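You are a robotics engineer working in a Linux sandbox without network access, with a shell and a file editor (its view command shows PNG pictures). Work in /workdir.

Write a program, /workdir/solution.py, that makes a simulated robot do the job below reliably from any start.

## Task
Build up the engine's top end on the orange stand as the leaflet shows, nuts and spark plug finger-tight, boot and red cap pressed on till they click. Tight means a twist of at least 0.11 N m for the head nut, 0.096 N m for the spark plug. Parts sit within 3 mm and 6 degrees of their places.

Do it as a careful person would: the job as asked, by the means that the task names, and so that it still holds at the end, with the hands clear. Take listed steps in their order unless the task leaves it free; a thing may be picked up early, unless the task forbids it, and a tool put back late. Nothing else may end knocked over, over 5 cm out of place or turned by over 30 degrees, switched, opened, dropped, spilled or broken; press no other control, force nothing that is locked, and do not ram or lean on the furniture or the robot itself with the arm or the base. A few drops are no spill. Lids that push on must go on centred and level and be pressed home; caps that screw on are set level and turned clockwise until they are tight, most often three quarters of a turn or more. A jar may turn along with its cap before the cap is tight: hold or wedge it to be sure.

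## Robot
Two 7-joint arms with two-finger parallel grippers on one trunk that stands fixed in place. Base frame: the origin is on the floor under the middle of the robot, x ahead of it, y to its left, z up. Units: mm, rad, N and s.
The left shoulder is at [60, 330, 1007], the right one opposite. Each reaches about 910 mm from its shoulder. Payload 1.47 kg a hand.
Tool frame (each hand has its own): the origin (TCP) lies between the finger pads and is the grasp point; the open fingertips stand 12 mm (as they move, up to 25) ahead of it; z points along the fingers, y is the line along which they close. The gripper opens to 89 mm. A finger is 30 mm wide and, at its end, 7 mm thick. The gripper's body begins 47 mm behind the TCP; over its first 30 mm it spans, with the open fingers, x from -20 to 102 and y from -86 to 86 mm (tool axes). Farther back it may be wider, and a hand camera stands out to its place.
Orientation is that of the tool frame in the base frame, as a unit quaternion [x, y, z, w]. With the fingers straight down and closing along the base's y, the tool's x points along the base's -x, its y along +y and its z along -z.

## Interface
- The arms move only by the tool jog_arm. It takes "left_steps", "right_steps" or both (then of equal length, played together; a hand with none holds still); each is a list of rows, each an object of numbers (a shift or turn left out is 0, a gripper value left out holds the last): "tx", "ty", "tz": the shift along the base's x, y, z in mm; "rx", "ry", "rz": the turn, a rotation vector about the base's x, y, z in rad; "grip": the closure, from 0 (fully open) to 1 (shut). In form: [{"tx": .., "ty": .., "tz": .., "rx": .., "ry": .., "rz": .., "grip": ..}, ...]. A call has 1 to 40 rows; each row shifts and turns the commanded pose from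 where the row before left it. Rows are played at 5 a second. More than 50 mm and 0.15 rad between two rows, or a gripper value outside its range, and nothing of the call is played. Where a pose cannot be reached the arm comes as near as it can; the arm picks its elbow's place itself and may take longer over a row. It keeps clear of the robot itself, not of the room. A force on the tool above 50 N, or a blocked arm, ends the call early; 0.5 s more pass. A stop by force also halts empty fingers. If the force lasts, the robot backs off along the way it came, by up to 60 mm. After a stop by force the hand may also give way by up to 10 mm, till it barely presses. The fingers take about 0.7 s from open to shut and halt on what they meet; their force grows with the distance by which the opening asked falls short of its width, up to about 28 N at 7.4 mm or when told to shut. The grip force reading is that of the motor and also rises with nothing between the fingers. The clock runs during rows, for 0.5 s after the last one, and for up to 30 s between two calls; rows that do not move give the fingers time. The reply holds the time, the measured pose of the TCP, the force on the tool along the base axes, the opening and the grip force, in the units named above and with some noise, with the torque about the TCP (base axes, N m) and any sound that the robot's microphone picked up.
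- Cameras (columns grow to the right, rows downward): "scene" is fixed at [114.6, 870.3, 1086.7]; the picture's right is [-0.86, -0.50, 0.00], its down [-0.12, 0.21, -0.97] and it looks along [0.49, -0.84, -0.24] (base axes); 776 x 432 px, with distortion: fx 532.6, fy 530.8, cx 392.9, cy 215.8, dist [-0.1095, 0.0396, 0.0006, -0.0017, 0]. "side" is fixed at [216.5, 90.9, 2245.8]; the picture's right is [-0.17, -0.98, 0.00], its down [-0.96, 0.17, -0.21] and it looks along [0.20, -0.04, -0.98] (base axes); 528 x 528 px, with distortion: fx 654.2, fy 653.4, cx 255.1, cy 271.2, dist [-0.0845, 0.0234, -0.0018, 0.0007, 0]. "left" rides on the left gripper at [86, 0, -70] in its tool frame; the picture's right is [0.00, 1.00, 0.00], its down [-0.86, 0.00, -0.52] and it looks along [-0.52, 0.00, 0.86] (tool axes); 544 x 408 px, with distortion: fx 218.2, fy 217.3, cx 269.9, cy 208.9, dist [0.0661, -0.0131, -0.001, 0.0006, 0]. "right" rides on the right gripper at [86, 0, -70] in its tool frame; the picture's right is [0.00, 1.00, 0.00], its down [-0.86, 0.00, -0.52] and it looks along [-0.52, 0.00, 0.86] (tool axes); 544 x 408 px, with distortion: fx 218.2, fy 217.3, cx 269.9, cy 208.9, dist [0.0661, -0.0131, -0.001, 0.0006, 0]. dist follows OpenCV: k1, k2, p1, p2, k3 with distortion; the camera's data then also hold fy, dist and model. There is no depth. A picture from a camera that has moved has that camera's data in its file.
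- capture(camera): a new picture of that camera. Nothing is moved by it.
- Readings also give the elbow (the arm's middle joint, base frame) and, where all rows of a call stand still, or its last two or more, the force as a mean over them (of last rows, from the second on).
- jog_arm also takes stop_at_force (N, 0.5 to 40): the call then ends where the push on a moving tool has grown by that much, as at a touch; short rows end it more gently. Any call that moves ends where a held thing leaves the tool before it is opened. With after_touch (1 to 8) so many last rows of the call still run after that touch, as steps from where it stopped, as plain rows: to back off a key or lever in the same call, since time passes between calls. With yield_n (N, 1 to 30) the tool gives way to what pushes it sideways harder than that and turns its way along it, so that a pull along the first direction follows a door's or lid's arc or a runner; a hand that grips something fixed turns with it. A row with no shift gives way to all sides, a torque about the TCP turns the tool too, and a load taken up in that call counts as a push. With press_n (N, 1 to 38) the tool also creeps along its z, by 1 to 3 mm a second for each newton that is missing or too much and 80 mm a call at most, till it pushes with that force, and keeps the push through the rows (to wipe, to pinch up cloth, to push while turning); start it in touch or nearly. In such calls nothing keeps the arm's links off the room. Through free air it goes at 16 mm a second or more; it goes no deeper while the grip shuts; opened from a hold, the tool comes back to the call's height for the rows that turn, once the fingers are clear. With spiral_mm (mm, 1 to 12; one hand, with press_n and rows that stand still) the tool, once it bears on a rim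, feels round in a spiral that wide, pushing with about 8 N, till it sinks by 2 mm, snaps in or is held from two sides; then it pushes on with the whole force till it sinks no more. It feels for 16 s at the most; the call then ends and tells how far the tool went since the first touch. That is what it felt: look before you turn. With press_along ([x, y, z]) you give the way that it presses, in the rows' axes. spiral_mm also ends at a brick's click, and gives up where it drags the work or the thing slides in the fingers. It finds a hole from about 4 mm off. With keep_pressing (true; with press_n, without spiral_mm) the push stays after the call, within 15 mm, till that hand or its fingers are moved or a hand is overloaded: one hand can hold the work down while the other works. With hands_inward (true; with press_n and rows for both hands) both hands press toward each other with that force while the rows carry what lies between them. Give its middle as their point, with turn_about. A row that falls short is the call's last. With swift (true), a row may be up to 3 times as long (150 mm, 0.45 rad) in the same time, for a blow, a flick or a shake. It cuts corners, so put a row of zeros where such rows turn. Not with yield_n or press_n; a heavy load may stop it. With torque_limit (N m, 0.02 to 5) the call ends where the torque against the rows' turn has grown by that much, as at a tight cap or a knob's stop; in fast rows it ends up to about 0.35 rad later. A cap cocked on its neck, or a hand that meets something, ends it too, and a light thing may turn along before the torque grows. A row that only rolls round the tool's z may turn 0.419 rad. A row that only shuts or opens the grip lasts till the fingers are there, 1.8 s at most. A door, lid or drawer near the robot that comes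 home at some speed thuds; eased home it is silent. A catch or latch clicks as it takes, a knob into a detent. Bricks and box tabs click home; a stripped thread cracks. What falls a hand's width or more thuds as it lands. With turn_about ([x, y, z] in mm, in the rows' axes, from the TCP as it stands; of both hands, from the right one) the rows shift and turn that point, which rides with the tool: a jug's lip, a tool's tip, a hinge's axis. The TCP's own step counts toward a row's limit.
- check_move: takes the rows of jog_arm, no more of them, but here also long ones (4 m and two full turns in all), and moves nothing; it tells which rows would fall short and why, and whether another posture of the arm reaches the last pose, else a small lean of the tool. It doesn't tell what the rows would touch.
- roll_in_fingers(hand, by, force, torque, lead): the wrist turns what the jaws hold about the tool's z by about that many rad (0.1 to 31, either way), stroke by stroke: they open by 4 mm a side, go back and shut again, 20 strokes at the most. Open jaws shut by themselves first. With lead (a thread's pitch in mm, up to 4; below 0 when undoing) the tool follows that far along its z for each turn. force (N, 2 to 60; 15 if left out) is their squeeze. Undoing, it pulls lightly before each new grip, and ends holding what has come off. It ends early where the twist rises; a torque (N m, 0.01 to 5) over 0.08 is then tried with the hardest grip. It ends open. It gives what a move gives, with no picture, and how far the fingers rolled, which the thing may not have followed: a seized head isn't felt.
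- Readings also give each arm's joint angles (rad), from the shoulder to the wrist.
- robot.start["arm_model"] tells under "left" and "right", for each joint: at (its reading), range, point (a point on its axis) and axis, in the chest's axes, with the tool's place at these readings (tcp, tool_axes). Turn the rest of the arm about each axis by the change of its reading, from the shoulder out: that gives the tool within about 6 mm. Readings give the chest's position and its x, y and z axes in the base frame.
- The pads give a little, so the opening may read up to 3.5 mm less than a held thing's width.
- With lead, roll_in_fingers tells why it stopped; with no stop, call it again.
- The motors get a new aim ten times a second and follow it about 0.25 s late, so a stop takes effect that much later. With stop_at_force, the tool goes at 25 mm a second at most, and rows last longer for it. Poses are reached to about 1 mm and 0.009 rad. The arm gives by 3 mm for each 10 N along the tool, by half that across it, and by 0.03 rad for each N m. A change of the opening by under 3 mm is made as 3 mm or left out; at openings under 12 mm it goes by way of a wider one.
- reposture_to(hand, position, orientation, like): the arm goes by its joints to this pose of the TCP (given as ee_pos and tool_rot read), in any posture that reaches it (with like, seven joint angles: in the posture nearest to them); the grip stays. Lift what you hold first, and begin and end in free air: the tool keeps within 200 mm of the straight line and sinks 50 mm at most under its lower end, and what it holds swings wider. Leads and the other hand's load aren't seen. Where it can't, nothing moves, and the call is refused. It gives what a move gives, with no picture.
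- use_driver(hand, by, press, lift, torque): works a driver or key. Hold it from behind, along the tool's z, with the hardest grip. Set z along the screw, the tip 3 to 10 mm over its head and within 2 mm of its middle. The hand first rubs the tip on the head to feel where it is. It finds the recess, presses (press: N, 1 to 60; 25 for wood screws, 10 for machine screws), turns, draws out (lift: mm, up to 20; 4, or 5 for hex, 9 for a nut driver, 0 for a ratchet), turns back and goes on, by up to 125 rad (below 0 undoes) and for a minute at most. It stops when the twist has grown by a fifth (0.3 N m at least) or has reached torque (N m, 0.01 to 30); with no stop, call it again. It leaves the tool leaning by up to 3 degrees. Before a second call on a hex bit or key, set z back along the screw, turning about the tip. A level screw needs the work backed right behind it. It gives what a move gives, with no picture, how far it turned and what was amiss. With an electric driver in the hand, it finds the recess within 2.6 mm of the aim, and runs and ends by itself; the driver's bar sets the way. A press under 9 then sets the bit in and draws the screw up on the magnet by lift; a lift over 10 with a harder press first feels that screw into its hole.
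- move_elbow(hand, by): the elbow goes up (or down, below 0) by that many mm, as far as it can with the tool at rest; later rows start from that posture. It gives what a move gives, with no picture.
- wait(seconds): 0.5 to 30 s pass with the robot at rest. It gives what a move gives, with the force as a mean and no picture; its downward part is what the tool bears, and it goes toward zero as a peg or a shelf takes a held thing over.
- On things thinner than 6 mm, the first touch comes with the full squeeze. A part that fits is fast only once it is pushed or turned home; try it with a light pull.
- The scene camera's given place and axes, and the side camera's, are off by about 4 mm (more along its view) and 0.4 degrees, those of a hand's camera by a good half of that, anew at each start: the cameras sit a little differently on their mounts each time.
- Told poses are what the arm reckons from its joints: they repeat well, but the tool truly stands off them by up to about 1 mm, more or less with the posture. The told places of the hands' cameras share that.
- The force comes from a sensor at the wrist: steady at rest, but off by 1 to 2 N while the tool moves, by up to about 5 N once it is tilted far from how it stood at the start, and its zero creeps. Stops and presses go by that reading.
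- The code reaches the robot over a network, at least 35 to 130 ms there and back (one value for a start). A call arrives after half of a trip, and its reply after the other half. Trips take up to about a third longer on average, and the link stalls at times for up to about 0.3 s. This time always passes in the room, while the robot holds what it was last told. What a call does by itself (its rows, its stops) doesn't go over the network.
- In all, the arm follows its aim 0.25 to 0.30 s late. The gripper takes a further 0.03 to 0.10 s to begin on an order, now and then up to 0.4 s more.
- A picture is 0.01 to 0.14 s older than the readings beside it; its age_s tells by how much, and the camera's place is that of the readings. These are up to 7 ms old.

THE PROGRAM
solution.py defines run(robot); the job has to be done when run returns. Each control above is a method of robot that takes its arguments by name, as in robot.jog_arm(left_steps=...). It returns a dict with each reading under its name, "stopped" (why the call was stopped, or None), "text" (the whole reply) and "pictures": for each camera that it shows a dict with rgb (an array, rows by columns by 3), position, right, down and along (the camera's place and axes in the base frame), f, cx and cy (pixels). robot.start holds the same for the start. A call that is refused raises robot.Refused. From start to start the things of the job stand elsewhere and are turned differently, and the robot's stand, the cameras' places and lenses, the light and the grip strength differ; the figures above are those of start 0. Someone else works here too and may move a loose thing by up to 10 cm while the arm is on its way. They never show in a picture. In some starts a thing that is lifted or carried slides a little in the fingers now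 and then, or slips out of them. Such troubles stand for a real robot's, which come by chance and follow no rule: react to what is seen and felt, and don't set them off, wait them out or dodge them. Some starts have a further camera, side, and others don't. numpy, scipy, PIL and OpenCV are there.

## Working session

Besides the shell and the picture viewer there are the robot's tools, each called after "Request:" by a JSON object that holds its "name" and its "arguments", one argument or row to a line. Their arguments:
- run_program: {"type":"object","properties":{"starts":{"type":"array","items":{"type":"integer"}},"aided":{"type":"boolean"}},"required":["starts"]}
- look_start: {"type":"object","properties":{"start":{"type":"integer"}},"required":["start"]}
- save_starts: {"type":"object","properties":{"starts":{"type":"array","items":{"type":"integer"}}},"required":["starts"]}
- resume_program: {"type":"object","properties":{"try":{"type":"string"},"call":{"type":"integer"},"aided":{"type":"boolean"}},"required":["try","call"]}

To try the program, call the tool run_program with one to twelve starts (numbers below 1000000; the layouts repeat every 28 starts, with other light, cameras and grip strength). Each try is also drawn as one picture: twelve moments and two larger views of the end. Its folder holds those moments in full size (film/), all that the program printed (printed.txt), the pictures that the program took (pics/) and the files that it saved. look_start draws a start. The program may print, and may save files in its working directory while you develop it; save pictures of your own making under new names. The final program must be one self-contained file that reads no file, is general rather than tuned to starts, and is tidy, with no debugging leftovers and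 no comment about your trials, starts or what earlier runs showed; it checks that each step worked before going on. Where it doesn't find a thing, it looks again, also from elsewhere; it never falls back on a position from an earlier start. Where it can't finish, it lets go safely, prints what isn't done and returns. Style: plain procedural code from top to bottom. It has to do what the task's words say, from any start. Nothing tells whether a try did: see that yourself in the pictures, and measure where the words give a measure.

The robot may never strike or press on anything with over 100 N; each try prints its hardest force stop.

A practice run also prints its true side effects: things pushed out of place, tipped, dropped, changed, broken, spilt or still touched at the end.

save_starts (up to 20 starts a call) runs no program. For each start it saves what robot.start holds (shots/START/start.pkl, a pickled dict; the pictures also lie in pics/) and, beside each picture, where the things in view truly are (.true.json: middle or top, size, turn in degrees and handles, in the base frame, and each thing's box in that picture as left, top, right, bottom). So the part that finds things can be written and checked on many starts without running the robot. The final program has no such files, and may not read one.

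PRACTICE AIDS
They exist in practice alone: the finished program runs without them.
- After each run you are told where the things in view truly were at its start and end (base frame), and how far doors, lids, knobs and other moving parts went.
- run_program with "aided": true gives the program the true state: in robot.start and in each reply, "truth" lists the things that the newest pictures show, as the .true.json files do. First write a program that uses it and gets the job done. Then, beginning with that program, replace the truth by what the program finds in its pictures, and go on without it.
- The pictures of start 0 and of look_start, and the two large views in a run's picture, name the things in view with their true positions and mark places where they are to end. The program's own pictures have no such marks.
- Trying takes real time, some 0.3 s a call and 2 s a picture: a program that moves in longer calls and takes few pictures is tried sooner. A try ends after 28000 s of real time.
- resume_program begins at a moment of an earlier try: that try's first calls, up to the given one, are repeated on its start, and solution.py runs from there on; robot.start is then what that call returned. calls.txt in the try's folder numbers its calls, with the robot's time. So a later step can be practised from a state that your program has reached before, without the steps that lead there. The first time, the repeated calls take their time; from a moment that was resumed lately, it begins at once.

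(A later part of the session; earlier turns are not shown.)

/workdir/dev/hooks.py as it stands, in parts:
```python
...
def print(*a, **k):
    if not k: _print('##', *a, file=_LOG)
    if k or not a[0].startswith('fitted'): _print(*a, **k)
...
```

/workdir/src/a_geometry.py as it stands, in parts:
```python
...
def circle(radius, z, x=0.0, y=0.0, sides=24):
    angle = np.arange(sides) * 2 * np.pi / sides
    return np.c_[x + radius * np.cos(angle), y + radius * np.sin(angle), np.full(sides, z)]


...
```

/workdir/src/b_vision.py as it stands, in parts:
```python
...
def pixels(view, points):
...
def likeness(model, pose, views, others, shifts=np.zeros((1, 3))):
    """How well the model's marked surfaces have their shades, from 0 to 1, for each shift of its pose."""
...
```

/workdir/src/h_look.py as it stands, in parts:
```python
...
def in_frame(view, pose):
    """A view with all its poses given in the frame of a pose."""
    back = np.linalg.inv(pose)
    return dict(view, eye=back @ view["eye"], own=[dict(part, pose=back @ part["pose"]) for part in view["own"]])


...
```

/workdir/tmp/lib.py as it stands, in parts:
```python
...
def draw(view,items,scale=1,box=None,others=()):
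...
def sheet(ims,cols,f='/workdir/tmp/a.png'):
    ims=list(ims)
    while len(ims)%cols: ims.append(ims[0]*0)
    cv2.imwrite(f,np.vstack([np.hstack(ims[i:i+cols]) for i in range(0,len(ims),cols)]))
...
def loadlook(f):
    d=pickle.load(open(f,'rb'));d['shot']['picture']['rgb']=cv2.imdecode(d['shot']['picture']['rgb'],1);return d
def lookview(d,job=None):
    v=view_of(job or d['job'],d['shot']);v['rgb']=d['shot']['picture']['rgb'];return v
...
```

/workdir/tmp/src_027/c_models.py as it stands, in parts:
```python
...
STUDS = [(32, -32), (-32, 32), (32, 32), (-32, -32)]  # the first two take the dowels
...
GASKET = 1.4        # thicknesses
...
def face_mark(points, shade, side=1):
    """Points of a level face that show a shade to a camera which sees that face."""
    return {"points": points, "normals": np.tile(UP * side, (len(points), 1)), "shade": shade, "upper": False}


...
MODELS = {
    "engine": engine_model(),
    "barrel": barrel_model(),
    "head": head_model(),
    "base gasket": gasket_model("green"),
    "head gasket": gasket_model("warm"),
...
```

```bash
cd /workdir; grep -h "seen .*gasket" runs/03[0-3]_start*/log.txt runs/02[5-9]_start*/log.txt | awk '{print $2,$3,$4,$5,$6,$7,$8,$9,$10,$11,$12}' | sort | head -150; grep -n LEAST_SCORE src/*
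```

```text
base gasket ['0.58/0.63', '0.60/0.69'] [-0.1 0.3 5.8] az-2.3 tilt1.9  
base gasket ['0.59/0.59', '0.57/0.63'] [-0.2 -1.5 1.2] az-1.3 tilt3.6  
base gasket ['0.61/0.64', '0.57/0.68'] [-0.1 -0.5 0.1] az-0.1 tilt4.1  
base gasket ['0.64/0.61', '0.54/0.64'] [-0.8 0.2 1. ] az0.2 tilt0.2 
base gasket ['0.65/0.58', '0.63/0.62'] [ 0.2 -0.7 -0.4] az0.2 tilt1.6 
base gasket ['0.67/0.59', '0.62/0.62'] [-0. -0. -0.1] az0.1 tilt0.6  
base gasket ['0.67/0.60', '0.63/0.63'] [0.2 0.1 1.3] az-0.2 tilt1.2  
base gasket ['0.67/0.64', '0.66/0.67'] [-0.5 -0. 2.9] az-0.3 tilt1.8  
base gasket ['0.67/0.71', '0.61/0.72'] [0.8 0.5 3.1] az-0.5 tilt4.4  
base gasket ['0.67/0.72', '0.66/0.73'] [1.2 0.7 3.2] az-0.7 tilt3.9  
base gasket ['0.68/0.59', '0.66/0.61'] [-0.1 -0.1 -0.1] az0.1 tilt1.8  
base gasket ['0.68/0.60', '0.64/0.64'] [-0.7 -0.3 2.5] az0.6 tilt1.9  
base gasket ['0.69/0.60', '0.54/0.62'] [-0.2 -0.2 0. ] az-0.2 tilt0.7 
base gasket ['0.69/0.66', '0.58/0.71'] [-0.1 -0.6 -0.3] az0.0 tilt1.6  
base gasket ['0.69/0.71', '0.66/0.74'] [-0.6 0. 3.5] az-1.4 tilt1.3 T[663. 93.
base gasket ['0.69/0.71', '0.67/0.73'] [-0.5 -0.1 3.4] az-1.4 tilt1.3  
base gasket ['0.70/0.60', '0.58/0.63'] [-0.8 -0.4 1. ] az0.5 tilt1.2 
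base gasket ['0.70/0.61', '0.56/0.63'] [ 0.3 -0.1 1.9] az-0.4 tilt1.2 
base gasket ['0.70/0.66', '0.62/0.69'] [ 0.1 -0.8 2.8] az1.2 tilt5.7 T[664.
base gasket ['0.71/0.60', '0.51/0.61'] [ 0.1 -0.4 0.5] az0.6 tilt0.6 
base gasket ['0.72/0.62', '0.65/0.62'] [ 0.1 0.2 -0.2] az0.3 tilt0.9 
base gasket ['0.72/0.65', '0.53/0.66'] [ 0.4 0.4 -0.2] az0.7 tilt0.5 T[665.
base gasket ['0.72/0.65', '0.71/0.68'] [0.5 0.1 3.5] az-2.3 tilt0.4  
base gasket ['0.73/0.64', '0.54/0.67'] [ 0.4 -0.4 -0.4] az0.1 tilt0.6 
base gasket ['0.73/0.71', '0.70/0.71'] [-0.1 -0.4 2.4] az0.8 tilt5.3  
base gasket ['0.74/0.64', '0.55/0.70'] [ 0.5 -0. -0.6] az1.0 tilt1.7 
base gasket ['0.74/0.65', '0.62/0.69'] [-1. -0.8 2.1] az-0.0 tilt0.3  
base gasket ['0.77/0.60', '0.50/0.61'] [ 0.6 -0.3 0.3] az-0.5 tilt0.7 
base gasket ['0.77/0.64', '0.49/0.67'] [ 0.4 0.7 -0.6] az-0.2 tilt0.9 T[663.
base gasket ['0.78/0.71', '0.75/0.71'] [-0.2 0.1 0.7] az0.4 tilt0.5  
base gasket ['0.79/0.63', '0.51/0.68'] [0.7 0.1 0.2] az0.2 tilt1.2  
base gasket ['0.81/0.68', '0.76/0.69'] [0.6 0.5 0.5] az0.2 tilt1.4  
base gasket ['0.83/0.60', '0.49/0.62'] [0.3 0.5 0.1] az-0.4 tilt0.8  
base gasket ['0.86/0.61', '0.54/0.65'] [-0.2 0.9 1.1] az0.1 tilt0.2  
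head gasket ['0.38/0.85', '0.26/0.89'] [ 0.2 -0.4 -1.2] az-0.0 tilt0.2 
head gasket ['0.39/0.85', '0.28/0.89'] [-0.5 -0.2 -1. ] az0.3 tilt0.4 
head gasket ['0.47/0.67', '0.19/0.64'] [0. 0. 0.1] az-0.4 tilt0.5  
head gasket ['0.55/0.85', '0.32/0.88'] [-0.3 -0.2 0.8] az-0.7 tilt1.5  
head gasket ['0.66/0.87', '0.38/0.89'] [-0.3 -0.3 -0.9] az-0.1 tilt1.3  
head gasket ['0.68/0.87', '0.37/0.88'] [-0.4 0.2 -0.2] az0.5 tilt1.7  
head gasket ['0.69/0.87', '0.44/0.88'] [ 0.2 0.1 -0.7] az0.0 tilt2.1 
head gasket ['0.70/0.86', '0.43/0.88'] [-0.1 -0.3 0.3] az1.0 tilt2.1  
head gasket ['0.70/0.87', '0.41/0.88'] [-0.1 -0.4 -0.1] az-0.1 tilt2.1  
head gasket ['0.71/0.87', '0.50/0.89'] [-0.2 -0.1 -0.2] az-0.2 tilt2.0  
head gasket ['0.71/0.89', '0.54/0.89'] [ 0.6 -0. 2.7] az-0.4 tilt4.3 
head gasket ['0.72/0.86', '0.36/0.87'] [-0. 0.9 1.3] az-0.0 tilt2.4  
head gasket ['0.72/0.87', '0.36/0.87'] [ 0.5 0.2 -1.4] az0.3 tilt1.9 
head gasket ['0.73/0.81', '0.47/0.83'] [ 0.4 0.5 -0.3] az0.3 tilt2.3 
head gasket ['0.73/0.87', '0.46/0.90'] [-0.7 -0.7 -1.6] az0.3 tilt0.5  
head gasket ['0.73/0.88', '0.40/0.88'] [-0.4 0.4 0.4] az0.0 tilt2.0  
head gasket ['0.74/0.88', '0.48/0.89'] [-0. -0.7 -0.6] az0.5 tilt1.9  
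head gasket ['0.74/0.89', '0.53/0.89'] [-0. -0.2 -0.3] az-0.1 tilt1.7  
head gasket ['0.76/0.87', '0.34/0.89'] [ 0.6 0.2 -1. ] az-0.3 tilt0.7
head gasket ['0.77/0.87', '0.37/0.88'] [-0.3 -0.1 -1.1] az0.1 tilt1.8  
head gasket ['0.78/0.80', '0.46/0.89'] [-0.2 -0.6 -3.1] az0.2 tilt2.5  
head gasket ['0.80/0.88', '0.46/0.89'] [-0.2 -0.8 -1.7] az-0.4 tilt1.4  
head gasket ['0.83/0.85', '0.50/0.89'] [-0. 0.9 -1.8] az0.4 tilt2.4  
head gasket ['0.83/0.88', '0.48/0.89'] [-0.2 0.7 -1.8] az0.4 tilt1.0  
src/d_find.py:17:LEAST_SCORE = 0.25
src/d_find.py:209:        if alone and len(kept) < count and item["score"] > LEAST_SCORE:
src/h_look.py:222:        elif score < LEAST_SCORE * (0.6 if item.get("confirmed") else 1):
src/h_look.py:279:    return thing(kind, pose, score=score) if score > LEAST_SCORE and in_sight > 0.1 else None
```

```bash
cd /workdir; cat src/d_find.py
```

```text
# ---------------------------------------------------------------- finding things

# kind: the shade of its patch in a picture, the gaps to close in it (px), its height, its least and greatest length
WANTED = {
    "barrel": ("bright grey", 5, 69, 65, 125),
    "head": ("grey", 5, 28, 75, 135),
    "base gasket": ("green", 5, 16, 60, 115),
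    "head gasket": ("copper", 5, 14, 60, 115),
    "cap": ("red", 1, 16, 22, 55),
    "boot": ("black", 1, 16, 18, 70),
    "nut": ("brass", 1, 12, 12, 65),
    "plug": ("grey", 1, 15, 15, 80),
    "washer": ("copper", 5, 18, 10, 26),
    "dowel": ("grey", 1, 18, 7, 32),
}
SHIFTS = np.array(list(itertools.product(range(-9, 10), range(-9, 10), [0])), float)
LEAST_SCORE = 0.25
SYMMETRY = {"barrel": 360, "head": 180, "base gasket": 90, "head gasket": 90}  # the other parts are round
LYING_RADIUS = {"boot": 9.75, "nut": 6.5, "plug": 8.0, "dowel": 6.0}


def thing(kind, pose, shape=None, score=1.0):
    return {"kind": kind, "pose": pose, "model": shape or MODELS[kind], "score": score}


def middle_of(item):
    return carry(item["pose"], item["model"]["middle"])


def footprint(view, items, grow=0):
    """The pixels that these things cover."""
    mask = np.zeros(view["size"][::-1], np.uint8)
    for item in items:
        for body in item["model"]["solids"]:
            corners = carry(item["pose"], body["corners"])
            if ((corners - view["eye"][:3, 3]) @ view["eye"][:3, 2]).min() > 5:
                spots = np.clip(pixels(view, corners), -2000, 2000)
                cv2.fillConvexPoly(mask, cv2.convexHull(np.round(spots).astype(np.int32)), 1)
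    return cv2.dilate(mask, np.ones((2 * grow + 1, 2 * grow + 1), np.uint8)) > 0


def on_level(view, spots, z):
    """Where the rays through these pixels meet a level plane."""
    lens = np.array([[view["focal"][0], 0, view["centre"][0]], [0, view["focal"][1], view["centre"][1]], [0, 0, 1]])
    flat = cv2.undistortPoints(spots.reshape(-1, 1, 2).astype(float), lens, np.array(view["dist"], float))[:, 0]
    rays = np.c_[flat, np.ones(len(flat))] @ view["eye"][:3, :3].T
    eye = view["eye"][:3, 3]
    return eye + rays * ((z - eye[2]) / np.minimum(rays[:, 2], -0.05))[:, None]


def patches(view, shade, z, known, closing):
    """The patches of a shade that no known thing explains: middle, length, width and direction on a level."""
    mask = view["shades"][shade] > 50
    mask &= ~footprint(view, view["own"] + known, 1)
    mask[-30:] = False
    mask = cv2.morphologyEx(mask.astype(np.uint8), cv2.MORPH_CLOSE, np.ones((closing, closing), np.uint8))
    mask = cv2.morphologyEx(mask, cv2.MORPH_OPEN, np.ones((3, 3), np.uint8))
    found = []
    for contour in cv2.findContours(mask, cv2.RETR_EXTERNAL, cv2.CHAIN_APPROX_NONE)[0]:
        (x, y), (length, width), angle = cv2.minAreaRect(on_level(view, contour, z)[:, :2].astype(np.float32))
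        if width > length:
            length, width, angle = width, length, angle + 90
        place = np.array([x, y, z])
        found.append({"place": place, "length": length, "width": width, "angle": angle,
                      "range": np.linalg.norm(place - view["eye"][:3, 3]), "view": view})
    return found


def on_plate(world, places):
    """Whether places are over the stand's plate."""
    local = carry(np.linalg.inv(world["engine"]["pose"]), places)
    return (np.abs(local[..., 0]) < 75) & (np.abs(local[..., 1] + 15) < 77)


def ground(world, place):
    """The height of the stand's plate, the board or the bench under a place."""
    on_board = any((np.abs(carry(np.linalg.inv(board["pose"]), place)[:2]) < 150).all() for board in world["boards"])
    return world["bench"] + max(BOARD * on_board, PLATE * on_plate(world, place))


def standing(place, z, angle=0.0):
    return frame([place[0], place[1], z], turn("z", angle))


def lying(kind, place, z, angle, pitch=0.0):
    rotation = turn("z", angle) @ turn("y", 90 - pitch) @ turn("z", 30)
    return frame(np.r_[place[:2], z + LYING_RADIUS[kind]] - rotation @ MODELS[kind]["middle"], rotation)


def leaning(kind, place, bench):
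    """The poses of a round part that has slid half off a board."""
    rotations = [turn("z", angle) @ turn("y", 33) for angle in range(0, 360, 45)]
    return [frame(np.r_[place[:2], bench + 14] - rotation @ MODELS[kind]["middle"], rotation) for rotation in rotations]


def on_edge(place, floor):
    """The poses of a washer that leans on something."""
    return [frame(np.r_[place[:2], floor + 7], turn("z", angle) @ turn("y", 55)) for angle in range(0, 360, 60)]


@functools.lru_cache(None)
def underside(kind):
    """Points on the underside of a flat part, round its hollow middle."""
    planes = MODELS[kind]["solids"][0]["planes"]
    points = np.array(list(itertools.product(range(-48, 49, 2), range(-48, 49, 2), [0.5])))
    return points[(points @ planes[:, :3].T + planes[:, 3] < 0).all(1) & (np.hypot(*points.T[:2]) > 26)]


def settled(world, kind, pose):
    """The pose of a flat part, tipped and lowered till it rests on the boards and their holders."""
    level, points = standing(pose[:3, 3], 0, bearing(pose[:3, 0])), underside(kind)
    cells = np.clip(np.rint(carry(level, points)[:, :2]), world["low"], world["high"] - 1) - world["low"]
    heights = np.maximum(world["floor"][tuple(cells.astype(int).T)],
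                         world["bench"] + PLATE * on_plate(world, carry(level, points)))
    z, *slope = linprog([1, 0, 0], -np.c_[np.ones(len(points)), points[:, :2]], -heights, bounds=(None, None)).x
    return level @ frame(UP * z, Rotation.from_rotvec([slope[1], -slope[0], 0]).as_matrix())


def guesses(world, kind, patch):
    """The poses that a patch could stand for, each with how far off it may be."""
    place, angle = patch["place"], patch["angle"]
    floor = ground(world, place)
    floors = sorted({floor, *(ground(world, place + 20 * heading(way)) for way in range(0, 360, 45))})
    by_an_edge = len(floors) > 1
    upright, loose = [8, 8, 1.5, 0.5, 0.5, 1], [8, 8, 3, 12, 12, 15]
    if kind in ("barrel", "head"):
        poses = [standing(place, floor, angle + turned) for turned in range(0, SYMMETRY[kind], 90)]
        poses += [pose for pose in (settled(world, kind, pose) for pose in poses) if pose[2, 2] < 0.998]
        return [(pose, [10, 10, 3, 5, 5, 10]) for pose in poses]
    if kind.endswith("gasket"):
        return [(standing(place, place[2], angle), [10, 10, 6, 8, 8, 10])]
    if kind == "washer":
        steep = [(pose, [6, 6, 1.5, 25, 25, 25]) for pose in on_edge(place, floor) if patch["length"] > 1.3 * patch["width"]]
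        return [(standing(place, floor + lift), [6, 6, 1.5, 3, 3, 1]) for lift in (8, 0)] + steep
    result = [(standing(place, z), upright) for z in floors]
    if kind == "cap":
        return result + [(pose, loose) for pose in leaning(kind, place, world["bench"]) if by_an_edge]
    if kind == "dowel":
        return result + [(lying(kind, place, floor, angle + turned), loose)
                         for turned in (0, 45, 90, 135) if patch["width"] > 7]
    spare = abs(patch["length"] - 2 * MODELS[kind]["middle"][2]) / 2
    rests = [(z, 0) for z in floors] + [(world["bench"] + 5, pitch) for pitch in (-25, 25) if by_an_edge]
    for along, (z, pitch), turned in itertools.product((0,) if spare < 6 else (-spare, 0, spare), rests, (0, 180)):
        result.append((lying(kind, place + along * heading(angle), z, angle + turned, pitch), loose))
    return result


def views_of(views, place, most=4):
    """The nearest views that have this place in their picture."""
    place = np.asarray(place, float)[None]
    seeing = [view for view in views
              if in_picture(view, pixels(view, place))[0] and not hidden(view, place, view["own"])[0]]
    return sorted(seeing, key=lambda view: np.linalg.norm(view["eye"][:3, 3] - place))[:most]


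def neighbours(items, place, within=170):
    return [item for item in items if np.linalg.norm((middle_of(item) - place)[:2]) < within]


def bore_sign(view, pose):
    """From -1 to 1, whether a nut's open end shows its dark bore; 0 if that end faces away."""
    if pose[:3, 2] @ unit(view["eye"][:3, 3] - pose[:3, 3]) > -0.1:
        return 0.0
    ring, bore = (sample(view["shades"]["log light"],
                         pixels(view, carry(pose, [circle(radius, z, sides=12) for z in (-1, 0, 1)])))
                  for radius in (5.3, 1.8))
    return float(np.clip(4 * (np.percentile(ring, 40, axis=1) - bore.mean(1)).max() - 1, -1, 1))


def odds(world, kind, pose, views):
    """What speaks for or against a pose of a loose part, apart from its edges."""
    middle = carry(pose, MODELS[kind]["middle"])
    heights = [middle[2] - ground(world, middle + 2 * heading(way)) for way in range(0, 360, 90)]
    if max(heights) < 0.3:
        return -1.0
    if kind in ("nut", "plug", "boot") and abs(pose[2, 2]) > 0.8:
        return -0.15 * (max(heights) < DECK)
    floating = kind in LYING_RADIUS and abs(pose[2, 2]) < 0.02 and min(heights) > LYING_RADIUS[kind] + 4
    return (0.15 * np.mean([bore_sign(view, pose) for view in views]) if kind == "nut" else 0.0) - 0.1 * floating


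def detect(world, kind, views, known, count):
    """Up to so many things of a kind in the views, the surest first."""
    shade, closing, height, shortest, longest = WANTED[kind]
    masked = known + (holders(world) if kind in ("dowel", "plug") else [])
    seeds = [patch for view in views
             for patch in patches(view, shade, world["bench"] + height, masked, closing)
             if shortest < patch["length"] < longest and patch["range"] < 430]
    found, tried = [], []
    for patch in sorted(seeds, key=lambda patch: patch["range"]):
        place = patch["place"]
        if sum(np.linalg.norm(place - other) < 10 for other in tried) >= 2:
            continue
        if any(np.linalg.norm((middle_of(item) - place)[:2]) < 9 and item["score"] > 0.7 for item in found):
            continue
        tried.append(place)
        seeing, near = views_of(views, place, 3) or [patch["view"]], neighbours(known, place)
        for guess, spread in guesses(world, kind, patch):
            spans = (14, 10, 8, 6, 4, 3, 2, 2) if kind.endswith("gasket") else (6, 5, 4, 3, 2, 2)
            if kind in ("dowel", "plug"):
                match = likeness(MODELS[kind], guess, seeing, near, SHIFTS) - 0.005 * np.linalg.norm(SHIFTS, axis=1)
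                guess, spans = shifted(guess, SHIFTS[match.argmax()]), spans[3:]
            pose, score, in_sight = fit(MODELS[kind], guess, seeing, spread, near, spans)
            if in_sight > 0.3:
                found.append(dict(thing(kind, pose, score=score), rank=score + odds(world, kind, pose, seeing)))
    kept = []
    for item in sorted(found, key=lambda item: -item["rank"]):
        alone = all(np.linalg.norm(middle_of(item) - middle_of(other)) > 11 for other in kept)
        if alone and len(kept) < count and item["score"] > LEAST_SCORE:
            kept.append(item)
    return kept


def top_map(views, shade, z, low, high, known):
    """A shade on a level plane, 1 mm a cell, as most of the views that see each cell have it."""
    grid = np.dstack(np.meshgrid(np.arange(low[0], high[0], 4.0), np.arange(low[1], high[1], 4.0), [z], indexing="ij"))
    size = (4 * grid.shape[1], 4 * grid.shape[0])
    total, weight = np.zeros(size[::-1], np.float32), np.zeros(size[::-1], np.float32)
    for view in views:
        spots = cv2.resize(pixels(view, grid + [1.5, 1.5, 0]).astype(np.float32), size)
        free = ~footprint(view, view["own"] + known, 1)
        seen = in_picture(view, spots) * sample(free * np.uint8(100), spots)
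        total += seen * sample(view["shades"][shade], spots)
        weight += seen
    return total / np.maximum(weight, 0.5), weight > 0.5


def find_engine(shape, views, bench, low, high):
    """The engine's pose and its score, from the orange plate that shows round it."""
    orange = np.max([top_map([view], "warm", bench + PLATE, low, high, [])[0] for view in views], axis=0)[::4, ::4]
    cells = np.dstack(np.meshgrid(*[np.arange(-140, 141, 4.0)] * 2, [0], indexing="ij"))
    matches = []
    for angle in range(0, 360, 5):
        x, y, _ = np.moveaxis(cells @ turn("z", angle), 2, 0)
        inside = (np.abs(x) < 75) & (np.abs(y + 15) < 77)
        covered = ((np.abs(x) < 50) & (np.abs(y) < 43)) | ((np.abs(x) < 24) & (y < 0))
        template = np.where(inside & ~covered, 1, -1 * ((np.abs(x) < 95) & (np.abs(y + 15) < 97)))
        match = cv2.filter2D(orange, -1, template.astype(np.float32), borderType=cv2.BORDER_CONSTANT)
        matches.append((match.max(), angle, low + 4 * np.array(np.unravel_index(match.argmax(), match.shape))))
    plate = rim(oblong(-74.5, 74.5, -91.5, 61.5, PLATE), "warm", PLATE)
    shape = dict(shape, edges=shape["edges"] + [plate])
    fits = [fit(shape, frame(np.r_[place, bench], turn("z", angle)), views, [10, 10, 3, 0.1, 0.1, 6],
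                spans=(10, 8, 6, 4, 3, 2, 2))[:2]
            for _, angle, place in sorted(matches, key=lambda match: -match[0])[:8]]
    return max(fits, key=lambda result: result[1])


def find_boards(views, engine, low, high):
    """The two parts boards."""
    bench = engine["pose"][2, 3]
    wood, _ = top_map(views, "wood", bench + BOARD, low, high, [engine])
    mask = cv2.morphologyEx((wood > 0.5).astype(np.uint8), cv2.MORPH_OPEN, np.ones((9, 9), np.uint8))
    boards = []
    for contour in cv2.findContours(mask, cv2.RETR_EXTERNAL, cv2.CHAIN_APPROX_NONE)[0]:
        place, sides, angle = cv2.minAreaRect((contour[:, 0, ::-1] + low).astype(np.float32))
        if not 250 < min(sides) <= max(sides) < 360:
            continue
        seeing = views_of(views, np.r_[place, bench], 5) or views
        pose = fit(dict(BOARDS[0], edges=BOARDS[0]["edges"][:1]), standing(place, bench, angle), seeing,
                   [15, 15, 0.3, 0.05, 0.05, 4], [engine], (14, 8, 4, 2))[0]
        ways = [(shape, pose @ frame(rotation=turn("z", turned))) for shape in BOARDS for turned in range(0, 360, 90)]
        shape, pose = max(ways, key=lambda way: likeness(*way, seeing, [engine])[0])
        pose, score, _ = fit(shape, pose, seeing, [2, 2, 0.3, 0.05, 0.05, 1], [engine], (3, 2))
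        boards.append(thing("board", standing(pose[:3, 3], bench, bearing(pose[:3, 0])), shape, score))
    return sorted(boards, key=lambda board: -board["score"])[:2]


def holders(world):
    """The white pins and sockets on the boards, which could be taken for small parts."""
    return [thing("holders", board["pose"], model(board["model"]["solids"][3:])) for board in world["boards"]]


def find_clutter(world, views, known):
    """Blocks round what else is on the bench: low ones for coloured things, a slope for the leaflet."""
    low, high, bench = world["low"], world["high"], world["bench"]
    clutter = []
    for shade, closing in (("brass", 9), ("white", 31)):
        mask = (top_map(views, shade, bench + 5, low, high, known)[0] > 0.5).astype(np.uint8)
        mask = cv2.morphologyEx(cv2.erode(mask, np.ones((3, 3))), cv2.MORPH_CLOSE, np.ones((closing, closing)))
        for contour in cv2.findContours(mask, cv2.RETR_EXTERNAL, cv2.CHAIN_APPROX_SIMPLE)[0]:
            base = np.c_[contour[:, 0, ::-1] + low, np.full(len(contour), bench)]
            if cv2.contourArea(contour) < 1500:
                continue
            if shade == "brass":
                clutter.append(thing("rag", np.eye(4), model([solid(base, base + 60 * UP)])))
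            elif base[:, 0].min() > world["engine"]["pose"][0, 3] + 90 and np.ptp(base[:, 1]) > 120:
                clutter.append(thing("leaflet", np.eye(4), model([solid(base, base + [60, 0, 270])])))
    return clutter
```

```bash
cd /workdir; grep -H "seen head gasket \['0.[345]" runs/0*_start*/log.txt | cut -c1-150; cat tmp/s1.py; cat tmp/ed.py; cat tmp/v.py; cat lg tmp/lg 2>/dev/null; ls runs | sed 's/_start.*//' | uniq -c
```

```text
runs/023_start50/log.txt:  seen head gasket ['0.54/0.89', '0.47/0.92'] [ 1.5 -1.3  4.3] az0.2 tilt1.3 T[694. 185. 886.] y8 t0
runs/023_start50/log.txt:  seen head gasket ['0.41/0.89', '0.43/0.93'] [ 1.2 -0.8  7.7] az0.1 tilt1.0 T[694. 185. 886.] y8 t0
runs/033_start131/log.txt:  seen head gasket ['0.55/0.85', '0.32/0.88'] [-0.3 -0.2  0.8] az-0.7 tilt1.5 
runs/033_start133/log.txt:  seen head gasket ['0.39/0.85', '0.28/0.89'] [-0.5 -0.2 -1. ] az0.3 tilt0.4 
runs/033_start133/log.txt:  seen head gasket ['0.38/0.85', '0.26/0.89'] [ 0.2 -0.4 -1.2] az-0.0 tilt0.2 
runs/033_start134/log.txt:  seen head gasket ['0.47/0.67', '0.19/0.64'] [0.  0.  0.1] az-0.4 tilt0.5 
from lib import *
import resource
def replay(run):
    D=[loadlook(f) for f in sorted(glob.glob(run+'/look0[01]*.pkl'))]
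    W=pickle.load(open(run+'/world.pkl','rb'))
    ov=[d for d in D if d['why'][-1]=='find_stand'][-1];sw=[d for d in D if d['why'][-1]=='sweep'][:10]
    job=dict(W,parts=[],cameras={},mistakes=[]);job['to do']=list(STEPS);shots=[d['shot'] for d in sw]
    for h in HANDS: calibrate(job,h,[s for s in shots if s['hand']==h])
    dm=[np.abs(job['cameras'][h]['fix']-W['cameras'][h]['fix'])[:3,3].max() for h in HANDS]
    views=[view_of(job,s) for s in shots+[ov['shot']]]
    err=[float(l.split()[2]) for l in open(run+'/log.txt') if 'board error' in l][0];views=[in_frame(v,frame(-UP*err)) for v in views]
    map_bench(job,views,fit(MODELS['engine'],W['engine']['pose'],views,[4,4,.01,.05,.05,3])[0])
    out=[]
    for it in job['parts']:
        o=min((p for p in W['parts'] if p['kind']==it['kind']),key=lambda p:np.linalg.norm(middle_of(p)-middle_of(it)))
        d=np.linalg.norm(middle_of(o)-middle_of(it));a=np.degrees(np.arccos(np.clip(o['pose'][:3,2]@it['pose'][:3,2],-1,1)))
        if d>2 or a>8: out.append('%s d%.1f a%.0f %.2f/%.2f'%(it['kind'],d,a,it['score'],o['score']))
    print(run[-8:],'mount %.2f %.2f'%tuple(dm),len(job['parts']),len(W['parts']),out,resource.getrusage(0).ru_maxrss//1024,'MB',flush=True)
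for r in sorted(glob.glob('/workdir/runs/027_*')): replay(r)
import glob
def rep(a,b,n=1):
    F=[f for f in sorted(glob.glob('/workdir/src/*.py'))+['/workdir/dev/hooks.py'] if a in open(f).read()]
    assert len(F)==1 and open(F[0]).read().count(a)==n,(F,a[:70],[open(f).read().count(a) for f in F])
    s=open(F[0]).read();open(F[0],'w').write(s.replace(a,b))
def fn(name,new):
    "replace a whole top-level function"
    import re
    for f in sorted(glob.glob('/workdir/src/*.py')):
        s=open(f).read();m=re.search(r'^def %s\(.*?(?=\n\n\n\S|\n\n# ---|\n*\Z)'%name,s,re.S|re.M)
        if m:
            open(f,'w').write(s[:m.start()]+new.strip('\n')+s[m.end():] if new.strip() else s[:m.start()]+s[m.end():].lstrip('\n'));return
    raise KeyError(name)
from lib import *
# v.py RUN [half=30] looks... : close-ups (raw / overlay) of what each look was for
def focus(d):
    job=d['job'];why=d['why'][-1];hand=d['shot']['hand'];tool=d['shot']['own'][0]['pose']
    if why=='look_again': it=d['item'];return dict(it,model=MODELS[it['kind']]),[]
    if job['load']: return dict(job['load'],pose=tool@job['load']['pose']),[]
    t=job['to do'][0];return thing(t['kind'],job['engine']['pose']@t['seat']),[job['engine']]
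if __name__=='__main__':
    run='/workdir/runs/'+sys.argv[1];A=[];B=[];half=30
    for a in sys.argv[2:]:
        if a[0]=='h': half=int(a[1:]);continue
        if '_' in a: run='/workdir/runs/'+a;continue
        d=loadlook(run+'/look%03d.pkl'%int(a));v=lookview(d);it,oth=focus(d)
        b=closeup(v,it,half,240,oth);r=int(half*218/np.linalg.norm(middle_of(it)-v['eye'][:3,3]))
        A.append(cv2.resize(draw(v,[],240/(2*r+1),(pixels(v,middle_of(it)[None])[0],r)),(240,240)));cv2.putText(A[-1],a,(3,14),0,.5,(0,255,255));B.append(b)
    n=min(len(A),6);ims=[]
    for i in range(0,len(A),n):
        pad=[A[0]*0]*(n-len(A[i:i+n]));ims+=A[i:i+n]+pad+B[i:i+n]+pad
    sheet(ims,n)
#!/bin/bash
# lg RUN [from-pattern] [to-pattern]: compact log
sed -n "/${2:-SURVEY}/,/${3:-ZZZZ}/p" /workdir/runs/$1/log.txt | awk '/^ *lower to/{L=1} /^ *lowered/{L=0} /^ *look [0-9]/{k=$2;next} /^    [a-z ]+ [01]\.[0-9][0-9] \[/{next} /^ *\.[0-9]/{if(!L && $0!~/stopped|heard/)next} /^ *plan/{if($0!~/None/)next} /^ *engine/{if($2>0.55)next} /^ *(again|load|seen)/{$1="#"k" "$1} {print}' | sed -E 's/ J \[[^]]*\]//; s/ +/ /g; s/stopped in row ([0-9]+) \((left|right) hand\)/@\1/; s/the (left|right) tool went since the first touch:/went/; s/it sank and bears again, or is held from two sides/SANK/; s/\[ /[/g; s/ \]/]/g' | cut -c1-${W:-170}
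      1 003
      1 004
      1 005
      6 006
      3 007
      4 008
      3 009
      1 010
      1 011
     12 012
      1 013
      1 014
     12 015
      4 016
      4 017
      2 018
     12 019
      4 020
      4 021
      4 022
      8 023
      8 024
      1 025
      1 026
     12 027
      1 028
      1 029
      1 030
      4 031
      4 032
     12 033
```

```bash
cd /workdir/tmp; cat > g1.py <<'E'
from lib import *
# colour of the gasket faces in check_seat looks
pts={k:np.vstack([circle(r,GASKET,sides=24) for r in (30,34,38)]) for k in (0,)}[0]
pts=pts[np.min([np.hypot(*(pts[:,:2]-s).T) for s in STUDS],0)>9]
for run in sorted(glob.glob('/workdir/runs/0[23]*_start*')):
    if int(run.split('/')[-1][:3])<23: continue
    try: L=open(run+'/log.txt').read().split('\n')
    except: continue
    k=None
    for l in L:
        if l.strip().startswith('look '): k=int(l.split()[1])
        if l.strip().startswith('seen') and 'gasket' in l:
            d=loadlook(run+'/look%03d.pkl'%k);job=d['job'];t=job['to do'][0]
            if 'gasket' not in t['kind']: continue
            v=in_frame(lookview(d),job['engine']['pose'])
            r=[]
            for sh in ('green','warm','copper'):
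                m=dict(MODELS[t['kind']],marks=[face_mark(pts,sh)])
                r.append(likeness(m,t['seat'],[v],[dict(job['engine'],pose=np.eye(4))])[0])
            print(run[-12:],k,t['kind'],np.round(r,2),l.strip()[17:45],flush=True)
E
OMP_NUM_THREADS=1 python g1.py | sort -k3,4 -s
```

```text
/023_start31 38 base gasket [0.96 0.04 0.04] ['0.58/0.66', '0.56/0.70'] [
/023_start33 30 base gasket [0.97 0.04 0.04] ['0.77/0.71', '0.65/0.72'] [
/023_start38 27 base gasket [0.92 0.04 0.04] ['0.65/0.60', '0.47/0.62'] [
/023_start39 35 base gasket [0.92 0.05 0.05] ['0.65/0.65', '0.64/0.68'] [
/023_start39 36 base gasket [0.85 0.05 0.05] ['0.64/0.67', '0.62/0.68'] [
/023_start39 37 base gasket [0.95 0.04 0.04] ['0.66/0.68', '0.64/0.69'] [
/023_start39 45 base gasket [0.98 0.04 0.04] ['0.72/0.60', '0.52/0.65'] [
/023_start45 29 base gasket [0.96 0.04 0.04] ['0.66/0.59', '0.63/0.61'] [
/023_start50 32 base gasket [0.89 0.04 0.04] ['0.78/0.70', '0.73/0.70'] [
/023_start53 30 base gasket [0.96 0.04 0.04] ['0.68/0.61', '0.57/0.62'] [
/023_start54 58 base gasket [0.98 0.04 0.04] ['0.64/0.58', '0.48/0.62'] [
/024_start51 30 base gasket [0.94 0.05 0.05] ['0.71/0.66', '0.64/0.68'] [
/024_start51 31 base gasket [0.83 0.05 0.05] ['0.65/0.66', '0.62/0.68'] [
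/024_start51 32 base gasket [0.97 0.05 0.05] ['0.67/0.67', '0.64/0.68'] [
/024_start55 61 base gasket [0.96 0.04 0.04] ['0.86/0.60', '0.45/0.62'] [
/024_start57 35 base gasket [0.97 0.04 0.04] ['0.80/0.65', '0.58/0.69'] [
/024_start59 29 base gasket [0.95 0.04 0.04] ['0.70/0.64', '0.56/0.70'] [
/024_start61 33 base gasket [0.96 0.04 0.04] ['0.82/0.69', '0.67/0.72'] [
/024_start67 35 base gasket [0.95 0.05 0.05] ['0.79/0.65', '0.69/0.68'] [
/024_start82 31 base gasket [0.92 0.04 0.04] ['0.71/0.61', '0.65/0.62'] [
/025_start51 1 base gasket [0.94 0.05 0.05] ['0.70/0.66', '0.62/0.69'] [
/025_start51 2 base gasket [0.8  0.05 0.05] ['0.72/0.65', '0.53/0.66'] [
027_start112 29 base gasket [0.95 0.04 0.04] ['0.69/0.60', '0.54/0.62'] [
027_start113 33 base gasket [0.95 0.04 0.04] ['0.74/0.64', '0.55/0.70'] [
027_start114 29 base gasket [0.98 0.04 0.04] ['0.65/0.58', '0.63/0.62'] [
027_start115 29 base gasket [0.91 0.04 0.04] ['0.61/0.64', '0.57/0.68'] [
027_start116 28 base gasket [0.98 0.04 0.04] ['0.71/0.60', '0.51/0.61'] [
027_start117 30 base gasket [0.96 0.04 0.04] ['0.78/0.71', '0.75/0.71'] [
027_start118 32 base gasket [0.98 0.04 0.04] ['0.67/0.59', '0.62/0.62'] [
027_start119 27 base gasket [0.96 0.04 0.04] ['0.59/0.59', '0.57/0.63'] [
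027_start120 27 base gasket [0.97 0.04 0.04] ['0.68/0.59', '0.66/0.61'] [
027_start121 30 base gasket [0.97 0.04 0.04] ['0.77/0.60', '0.50/0.61'] [
027_start122 32 base gasket [0.98 0.04 0.04] ['0.72/0.62', '0.65/0.62'] [
027_start123 31 base gasket [0.95 0.04 0.04] ['0.69/0.71', '0.67/0.73'] [
027_start123 32 base gasket [0.85 0.05 0.05] ['0.58/0.63', '0.60/0.69'] [
027_start123 33 base gasket [0.97 0.04 0.04] ['0.72/0.65', '0.71/0.68'] [
028_start123 1 base gasket [0.95 0.04 0.04] ['0.69/0.71', '0.66/0.74'] [
028_start123 2 base gasket [0.83 0.05 0.05] ['0.77/0.64', '0.49/0.67'] [
033_start124 34 base gasket [0.95 0.04 0.04] ['0.67/0.71', '0.61/0.72'] [
033_start124 35 base gasket [0.91 0.04 0.04] ['0.73/0.64', '0.54/0.67'] [
033_start125 29 base gasket [0.88 0.04 0.04] ['0.67/0.72', '0.66/0.73'] [
033_start125 30 base gasket [0.88 0.04 0.04] ['0.79/0.63', '0.51/0.68'] [
033_start126 147 base gasket [0.9  0.04 0.04] ['0.64/0.61', '0.54/0.64'] [
033_start127 27 base gasket [0.97 0.05 0.05] ['0.86/0.61', '0.54/0.65'] [
033_start128 28 base gasket [0.97 0.04 0.04] ['0.70/0.60', '0.58/0.63'] [
033_start129 30 base gasket [0.97 0.04 0.04] ['0.83/0.60', '0.49/0.62'] [
033_start130 39 base gasket [0.93 0.04 0.04] ['0.70/0.61', '0.56/0.63'] [
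033_start131 31 base gasket [0.91 0.05 0.05] ['0.69/0.66', '0.58/0.71'] [
033_start132 27 base gasket [0.97 0.04 0.04] ['0.67/0.60', '0.63/0.63'] [
033_start133 34 base gasket [0.97 0.04 0.04] ['0.68/0.60', '0.64/0.64'] [
033_start133 35 base gasket [0.87 0.05 0.05] ['0.67/0.64', '0.66/0.67'] [
033_start133 36 base gasket [0.96 0.04 0.04] ['0.74/0.65', '0.62/0.69'] [
033_start134 27 base gasket [0.96 0.04 0.04] ['0.73/0.71', '0.70/0.71'] [
033_start135 32 base gasket [0.94 0.05 0.05] ['0.81/0.68', '0.76/0.69'] [
/023_start31 55 head gasket [0.03 0.89 0.96] ['0.76/0.87', '0.47/0.88'] [
/023_start33 51 head gasket [0.03 0.79 0.89] ['0.77/0.87', '0.48/0.90'] [
/023_start38 43 head gasket [0.03 0.98 0.98] ['0.70/0.84', '0.19/0.89'] [
/023_start39 72 head gasket [0.03 0.97 0.99] ['0.71/0.87', '0.43/0.89'] [
/023_start50 60 head gasket [0.03 0.29 0.33] ['0.69/0.89', '0.66/0.92'] [
/023_start50 61 head gasket [0.03 0.48 0.57] ['0.54/0.89', '0.47/0.92'] [
/023_start50 62 head gasket [0.03 0.84 0.94] ['0.41/0.89', '0.43/0.93'] [
/023_start50 71 head gasket [0.03 0.5  0.61] ['0.65/0.87', '0.43/0.90'] [
/023_start53 58 head gasket [0.03 0.78 0.84] ['0.68/0.88', '0.57/0.88'] [
/024_start55 77 head gasket [0.03 0.94 0.99] ['0.69/0.86', '0.35/0.88'] [
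/024_start57 53 head gasket [0.03 0.47 0.58] ['0.66/0.84', '0.35/0.85'] [
/024_start59 45 head gasket [0.03 0.72 0.79] ['0.73/0.86', '0.33/0.91'] [
/024_start61 50 head gasket [0.03 0.73 0.78] ['0.71/0.82', '0.56/0.81'] [
/024_start67 63 head gasket [0.03 0.85 0.94] ['0.74/0.87', '0.47/0.88'] [
/024_start82 59 head gasket [0.03 0.96 0.99] ['0.74/0.89', '0.49/0.90'] [
027_start112 58 head gasket [0.03 0.89 0.96] ['0.77/0.87', '0.37/0.88'] [
027_start113 49 head gasket [0.03 0.98 0.98] ['0.80/0.88', '0.46/0.89'] [
027_start114 45 head gasket [0.03 0.98 0.99] ['0.74/0.89', '0.53/0.89'] [
027_start115 45 head gasket [0.03 0.75 0.84] ['0.83/0.88', '0.48/0.89'] [
027_start116 44 head gasket [0.03 0.93 0.99] ['0.72/0.87', '0.36/0.87'] [
027_start118 48 head gasket [0.03 0.97 0.99] ['0.70/0.86', '0.43/0.88'] [
027_start119 45 head gasket [0.03 0.83 0.93] ['0.71/0.87', '0.50/0.89'] [
027_start120 43 head gasket [0.03 0.81 0.94] ['0.73/0.81', '0.47/0.83'] [
027_start121 46 head gasket [0.03 0.83 0.94] ['0.69/0.87', '0.44/0.88'] [
027_start122 48 head gasket [0.03 0.92 0.97] ['0.83/0.85', '0.50/0.89'] [
033_start124 51 head gasket [0.03 0.94 0.99] ['0.68/0.87', '0.37/0.88'] [
033_start125 46 head gasket [0.03 0.96 0.98] ['0.70/0.87', '0.41/0.88'] [
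033_start127 45 head gasket [0.03 0.94 0.99] ['0.76/0.87', '0.34/0.89'] [
033_start128 44 head gasket [0.03 0.51 0.54] ['0.66/0.87', '0.38/0.89'] [
033_start129 46 head gasket [0.03 0.97 0.99] ['0.73/0.87', '0.46/0.90'] [
033_start130 55 head gasket [0.03 0.98 0.99] ['0.73/0.88', '0.40/0.88'] [
033_start131 82 head gasket [0.03 0.83 0.92] ['0.71/0.89', '0.54/0.89'] [
033_start131 83 head gasket [0.03 0.16 0.18] ['0.55/0.85', '0.32/0.88'] [
033_start132 58 head gasket [0.03 0.86 0.93] ['0.72/0.86', '0.36/0.87'] [
033_start133 70 head gasket [0.04 0.03 0.03] ['0.39/0.85', '0.28/0.89'] [
033_start133 71 head gasket [0.04 0.03 0.03] ['0.38/0.85', '0.26/0.89'] [
033_start134 46 head gasket [0.03 0.54 0.6 ] ['0.78/0.80', '0.46/0.89'] [
033_start134 47 head gasket [0.03 0.65 0.73] ['0.47/0.67', '0.19/0.64'] [
033_start135 61 head gasket [0.03 0.95 0.99] ['0.74/0.88', '0.48/0.89'] [
```

```bash
cd /workdir/tmp; ./lg 033_start127 "STEP 9 " "STEP 15 "; ./lg 033_start127 "STEP 18 " | W=400 cat | tail -30
```

```text
 STEP 9 washer t 339.0 real 740
#50 again washer 0.95 [504.9 -132.7 758.1] az5.7 tilt0.0 d [0.3 -1.4 0.9]
#51 again washer 0.88 [504.9 -132.7 758.] az1.5 tilt0.0 d [0. 0.1 -0.]
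#52 load 0.68/0.72/0.26 d [-0.4 0. -0.3] a0.2 [605.1 56.6 915.2]
 lower to 915.4 drop 13.1
 .367 l j2 [603.5 65.6 928.3] ln0 tw-60 F [-0.4, -0.6, 0.0] Mz -0.01 op 16.8 
 lowered True
#53 seen washer ['0.78/0.68', '0.59/0.90'] [-0.7 -0.4 0.6] az0.1 tilt0.8
## fitted: washer
 STEP 10 washer t 369.7 real 786
#54 again washer 0.88 [505. -191.3 756.5] az-0.7 tilt1.7 d [0.3 -0.1 0.2]
#55 again washer 0.90 [504.7 -191.8 758.] az0.0 tilt0.0 d [-0.3 -0.5 1.5]
#56 load 0.75/0.77/0.29 d [-0.2 0. -0.2] a0.1 [540.7 52.7 915.9]
 lower to 914.7 drop 13.8
 .391 l j2 [539.4 59.6 928.6] ln0 tw-57 F [-0.3, -0.5, 0.4] Mz -0.01 op 16.8 
 lowered True
#57 seen washer ['0.14/0.66', '0.93/0.95'] [-0.7 0.1 8.6] az0.0 tilt0.8
## fitted: washer
 STEP 11 washer t 393.0 real 825
#58 again washer 0.94 [504.1 -311.8 756.7] az0.4 tilt3.4 d [-0.5 -0.3 0.7]
#59 again washer 0.95 [505. -312. 758.] az-2.2 tilt0.0 d [0.9 -0.2 1.3]
#60 load 0.81/0.80/0.80 d [0.3 0. 0.4] a0.4 [608.4 -7. 916.1]
 lower to 915.4 drop 13.2
 .419 r j2 [609.8 -17.4 928.8] ln1 tw64 F [-0.2, 0.2, -0.1] Mz -0.03 op 16.8 
 lowered True
#61 seen washer ['0.82/0.63', '0.28/0.91'] [0.2 -0.7 -0.6] az0.1 tilt0.2
## fitted: washer
 STEP 12 washer t 421.4 real 867
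#62 again washer 0.93 [504.9 -252.1 758.] az-0.7 tilt0.0 d [0.2 -0.6 1.3]
#63 again washer 0.92 [505.1 -252.1 758.1] az-4.0 tilt0.0 d [0.2 0. 0.]
#64 load 0.73/0.78/0.73 d [-0.2 0.1 -0.1] a0.1 [545.4 -11.9 916.4]
 lower to 915.8 drop 12.8
 .445 r j2 [545.8 -20.8 928.5] ln0 tw61 F [-0.6, 0.2, 0.0] Mz -0.02 op 16.8 
 lowered True
#65 seen washer ['0.90/0.61', '0.36/0.91'] [0.5 -0. -1.2] az0.1 tilt0.8
## fitted: washer
 STEP 13 nut t 447.4 real 908
 plan nut None
 plan nut None
#66 again nut 0.94 [440.1 35. 746.6] az-135.8 tilt90.0 d [-1.9 -1.6 -1.]
 plan nut None
#67 again nut 0.96 [441. 35.3 746.6] az-135.0 tilt90.0 d [1. 0.4 0.]
#68 again nut 0.95 [440.9 35. 746.6] az-135.2 tilt90.0 d [-0.1 -0.3 -0.]
#69 load 0.55/0.52/0.52 d [0.1 0.1 0.1] a0.0 [544.4 -12.1 929.3]
 lower to 920.8 drop 0.0
 .482 l j4 [534.6 -31.8 919.5] ln75 tw102 F [-4.0, 3.2, -1.7] Mz 0.05 op 14.8 @4: FORCE
 lowered True
 SCREW_DOWN
 stroke [5.1 0.]
 stroke [5.1 0.]
 stroke [5.1 0.]
 stroke [5.1 0.]
 stroke [5.1 0.]
 stroke [5.1 0.]
 stroke [5.1 0.]
 .554 l j13 [544.2 -12.1 933.1] ln0 tw119 F [0.1, -0.1, 0.4] Mz -0.12 op 13.3 @4: the torque grew by the amount asked
 stroke [1.1 19.]
## fitted: nut
 STEP 14 nut t 559.3 real 1245
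 plan nut None
 plan nut None
 plan nut None
 MAKE_ROOM
 SET_ASIDE
 LAY_DOWN
#73 again nut 0.97 [421.5 248.7 755.6] az59.6 tilt90.0 d [0.5 -0.3 -0.]
#74 again nut 0.96 [421.6 248.9 755.6] az59.5 tilt90.0 d [0.1 0.2 -0.]
#75 load 0.69/0.70/0.49 d [-0.3 0.1 -0.3] a0.3 [604. 56.2 928.1]
 lower to 921.1 drop 0.0
 .610 l j4 [593.5 72.5 921.] ln90 tw-30 F [-0.2, -0.6, 0.3] Mz 0.09 op 14.8 @4: FORCE
 lowered True
 SCREW_DOWN
 stroke [5.1 0.]
 stroke [5.2 0.]
 stroke [5.2 0.]
 stroke [5.2 0.]
 stroke [5.1 0.]
 stroke [5.2 0.]
 stroke [5.2 0.]
 .684 l j13 [604.1 56.3 934.] ln0 tw103 F [0.7, -0.4, 0.2] Mz -0.13 op 13.3 @5: the torque grew by the amount asked
 stroke [1.3 26.]
## fitted: nut
 STEP 15 nut t 686.7 real 1561
 STEP 18 boot t 1121.3 real 3025
#94 again boot 0.97 [427. 309.8 758.8] az88.6 tilt90.0 d [1.5 -0.3 1.4]
#95 again boot 0.96 [427.3 309.7 758.8] az88.6 tilt90.0 d [0.3 -0.1 0.]
 SHORT left hand would fall short: row 7 (row 7: the arm would meet the robot's body; short by 36.0 mm and 0.122 rad; another posture of the arm reaches the last pose) [5
 SHORT left hand would fall short: row 7 (row 7: the arm would meet the robot's body; short by 41.0 mm and 0.122 rad; another posture of the arm reaches the last pose) [5
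 SHORT left hand would fall short: row 3, 4, 5, 7 (row 3: the arm would meet the robot's body; short by 34.0 mm and 0.367 rad; another posture of the arm reaches the last
 UNTANGLE
## stopped: it found no way there; nothing moved
## not done: boot
 LAY_DOWN
 .1142 l j6 [427.4 313.4 777.4] ln0 tw91 F [0.2, -0.3, 0.4] Mz -0.01 op 13.7 @6: FORCE
```

```bash
cd /workdir/tmp; ./lg 033_start127 "STEP 15 " "STEP 17 "; python v.py 033_start131 h70 82 83 033_start134 46 47 033_start128 44 033_start133 70; cp a.png b.png; python - <<'E'
from lib import *
ims=[]
for k in (56,57,60,61,65,69,70,75,76,79,80,81,82,83,84,85):
    d=loadlook('/workdir/runs/033_start127/look%03d.pkl'%k);v=lookview(d)
    p=np.array([540.7,52.7,898.]);r=int(25*218/np.linalg.norm(p-v['eye'][:3,3]))
    im=cv2.resize(draw(v,[],240/(2*r+1),(pixels(v,p[None])[0],r)),(240,240));cv2.putText(im,'%d %s'%(k,d['why'][-1]),(3,14),0,.5,(0,255,255));ims.append(im)
sheet(ims,6)
E
```

```text
 STEP 15 nut t 686.7 real 1561
 plan nut None
 plan nut None
 MAKE_ROOM
 SET_ASIDE
 LAY_DOWN
 .707 l j6 [459.7 -167.1 775.1] ln0 tw81 F [-0.1, -1.1, 0.4] Mz -0.01 op 27.3 @6: FORCE
#79 again nut 0.95 [470.7 -159.7 755.6] az-60.7 tilt90.0 d [0.7 1.3 0.]
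#80 again nut 0.93 [470.5 -159.5 755.6] az-60.5 tilt90.0 d [-0.2 0.2 0.]
#81 load 0.58/0.38/0.51 d [0.3 0.3 0.3] a0.1 [609.1 -6.3 929.]
 lower to 919.5 drop 0.0
 .736 r j4 [610.1 -26.3 918.7] ln90 tw66 F [-5.8, 1.4, 6.1] Mz -0.58 op 14.8 
 lowered True
 SCREW_DOWN
 stroke [5.2 0.]
 stroke [5.2 0.]
 stroke [5.2 0.]
 stroke [5.2 0.]
 stroke [5.2 0.]
 stroke [5.2 0.]
 stroke [5.2 0.]
 .811 l j13 [608.7 -7.4 934.4] ln0 tw81 F [0.8, -0.4, 0.4] Mz -0.1 op 13.3 @6: the torque grew by the amount asked
 stroke [1.7 24.]
## fitted: nut
 STEP 16 nut t 816.8 real 1866
 plan nut None
 MAKE_ROOM
 SET_ASIDE
 LAY_DOWN
 .840 r j6 [469.1 -207. 775.1] ln0 tw73 F [0.2, 0.5, -0.4] Mz -0.03 op 14.8 @6: FORCE
#85 again nut 0.93 [468.8 -220.1 755.6] az-89.9 tilt90.0 d [-0.2 0.9 0.]
#86 again nut 0.90 [468.7 -220.5 755.6] az-90.0 tilt90.0 d [-0.2 -0.4 0.]
#87 load 0.70/0.49/0.69 d [2. 0.2 0.] a1.9 [540.8 53.1 930.2]
 lower to 918.9 drop 0.5
 .869 l j4 [522.5 60.3 928.1] ln88 tw4 F [0.3, -0.6, 1.7] Mz 0.06 op 14.8 @3: FORCE
 .886 l j3 [522.2 58.3 924.9] ln89 tw4 F [0.6, -0.5, 2.8] Mz -0.01 op 14.8 went [-0.4, -2.4, -3.0]
 .887 l j3 [522.1 58.4 924.8] ln89 tw4 F [0.5, -0.6, 1.5] Mz 0.05 op 14.8 @3: FORCE
 .904 l j3 [520.9 59.4 925.4] ln88 tw4 F [-0.2, -1.7, 3.2] Mz 0.04 op 14.8 went [-1.4, 1.4, 0.2]
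 lowered False
#88 load 0.73/0.73/0.57 d [-0.3 0. -0.3] a0.3 [540.9 52.3 929.2]
 lower to 919.1 drop 0.2
 .913 l j4 [539.2 72.3 926.3] ln89 tw-58 F [0.4, -0.7, 1.0] Mz -0.05 op 14.8 @3: FORCE
 .914 l j3 [538.6 71.7 925.6] ln89 tw-58 F [0.2, -0.9, 0.4] Mz -0.05 op 14.8 @3: FORCE
 .915 l j3 [538.3 71.2 925.1] ln89 tw-58 F [-0.1, -1.3, 0.9] Mz 0.03 op 14.8 @3: FORCE
 .929 l j3 [539.9 72.6 920.4] ln89 tw-60 F [0.4, -0.5, 1.4] Mz 0.0 op 14.8 went [0.9, 1.3, -4.8] | @3: SANK
 lowered True
 SCREW_DOWN
 SHORT left hand would fall short: row 6 (row 6: joint 6, 7 at its end (1 is at the shoulder); short by 4.0 mm and 0.314 rad; another posture of the arm reaches the last 
 SHORT left hand would fall short: row 6 (row 6: joint 6, 7 at its end (1 is at the shoulder); short by 22.0 mm and 0.227 rad; another posture of the arm reaches the last
 SHORT left hand would fall short: row 6 (row 6: joint 6, 7 at its end (1 is at the shoulder); short by 34.0 mm and 0.175 rad; another posture of the arm reaches the last
 UNTANGLE
 stroke [5.2 0.]
 stroke [5.2 0.]
 stroke [5.2 0.]
 stroke [5.2 0.]
 stroke [5.2 0.]
 stroke [5.2 0.]
 stroke [5.2 0.]
 .1013 l j13 [540.3 52.2 933.7] ln0 tw65 F [1.6, -1.0, 0.6] Mz -0.18 op 13.3 @6: the torque grew by the amount asked
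 stroke [1.6 21.]
## fitted: nut
 STEP 17 plug t 1016.1 real 2638
```

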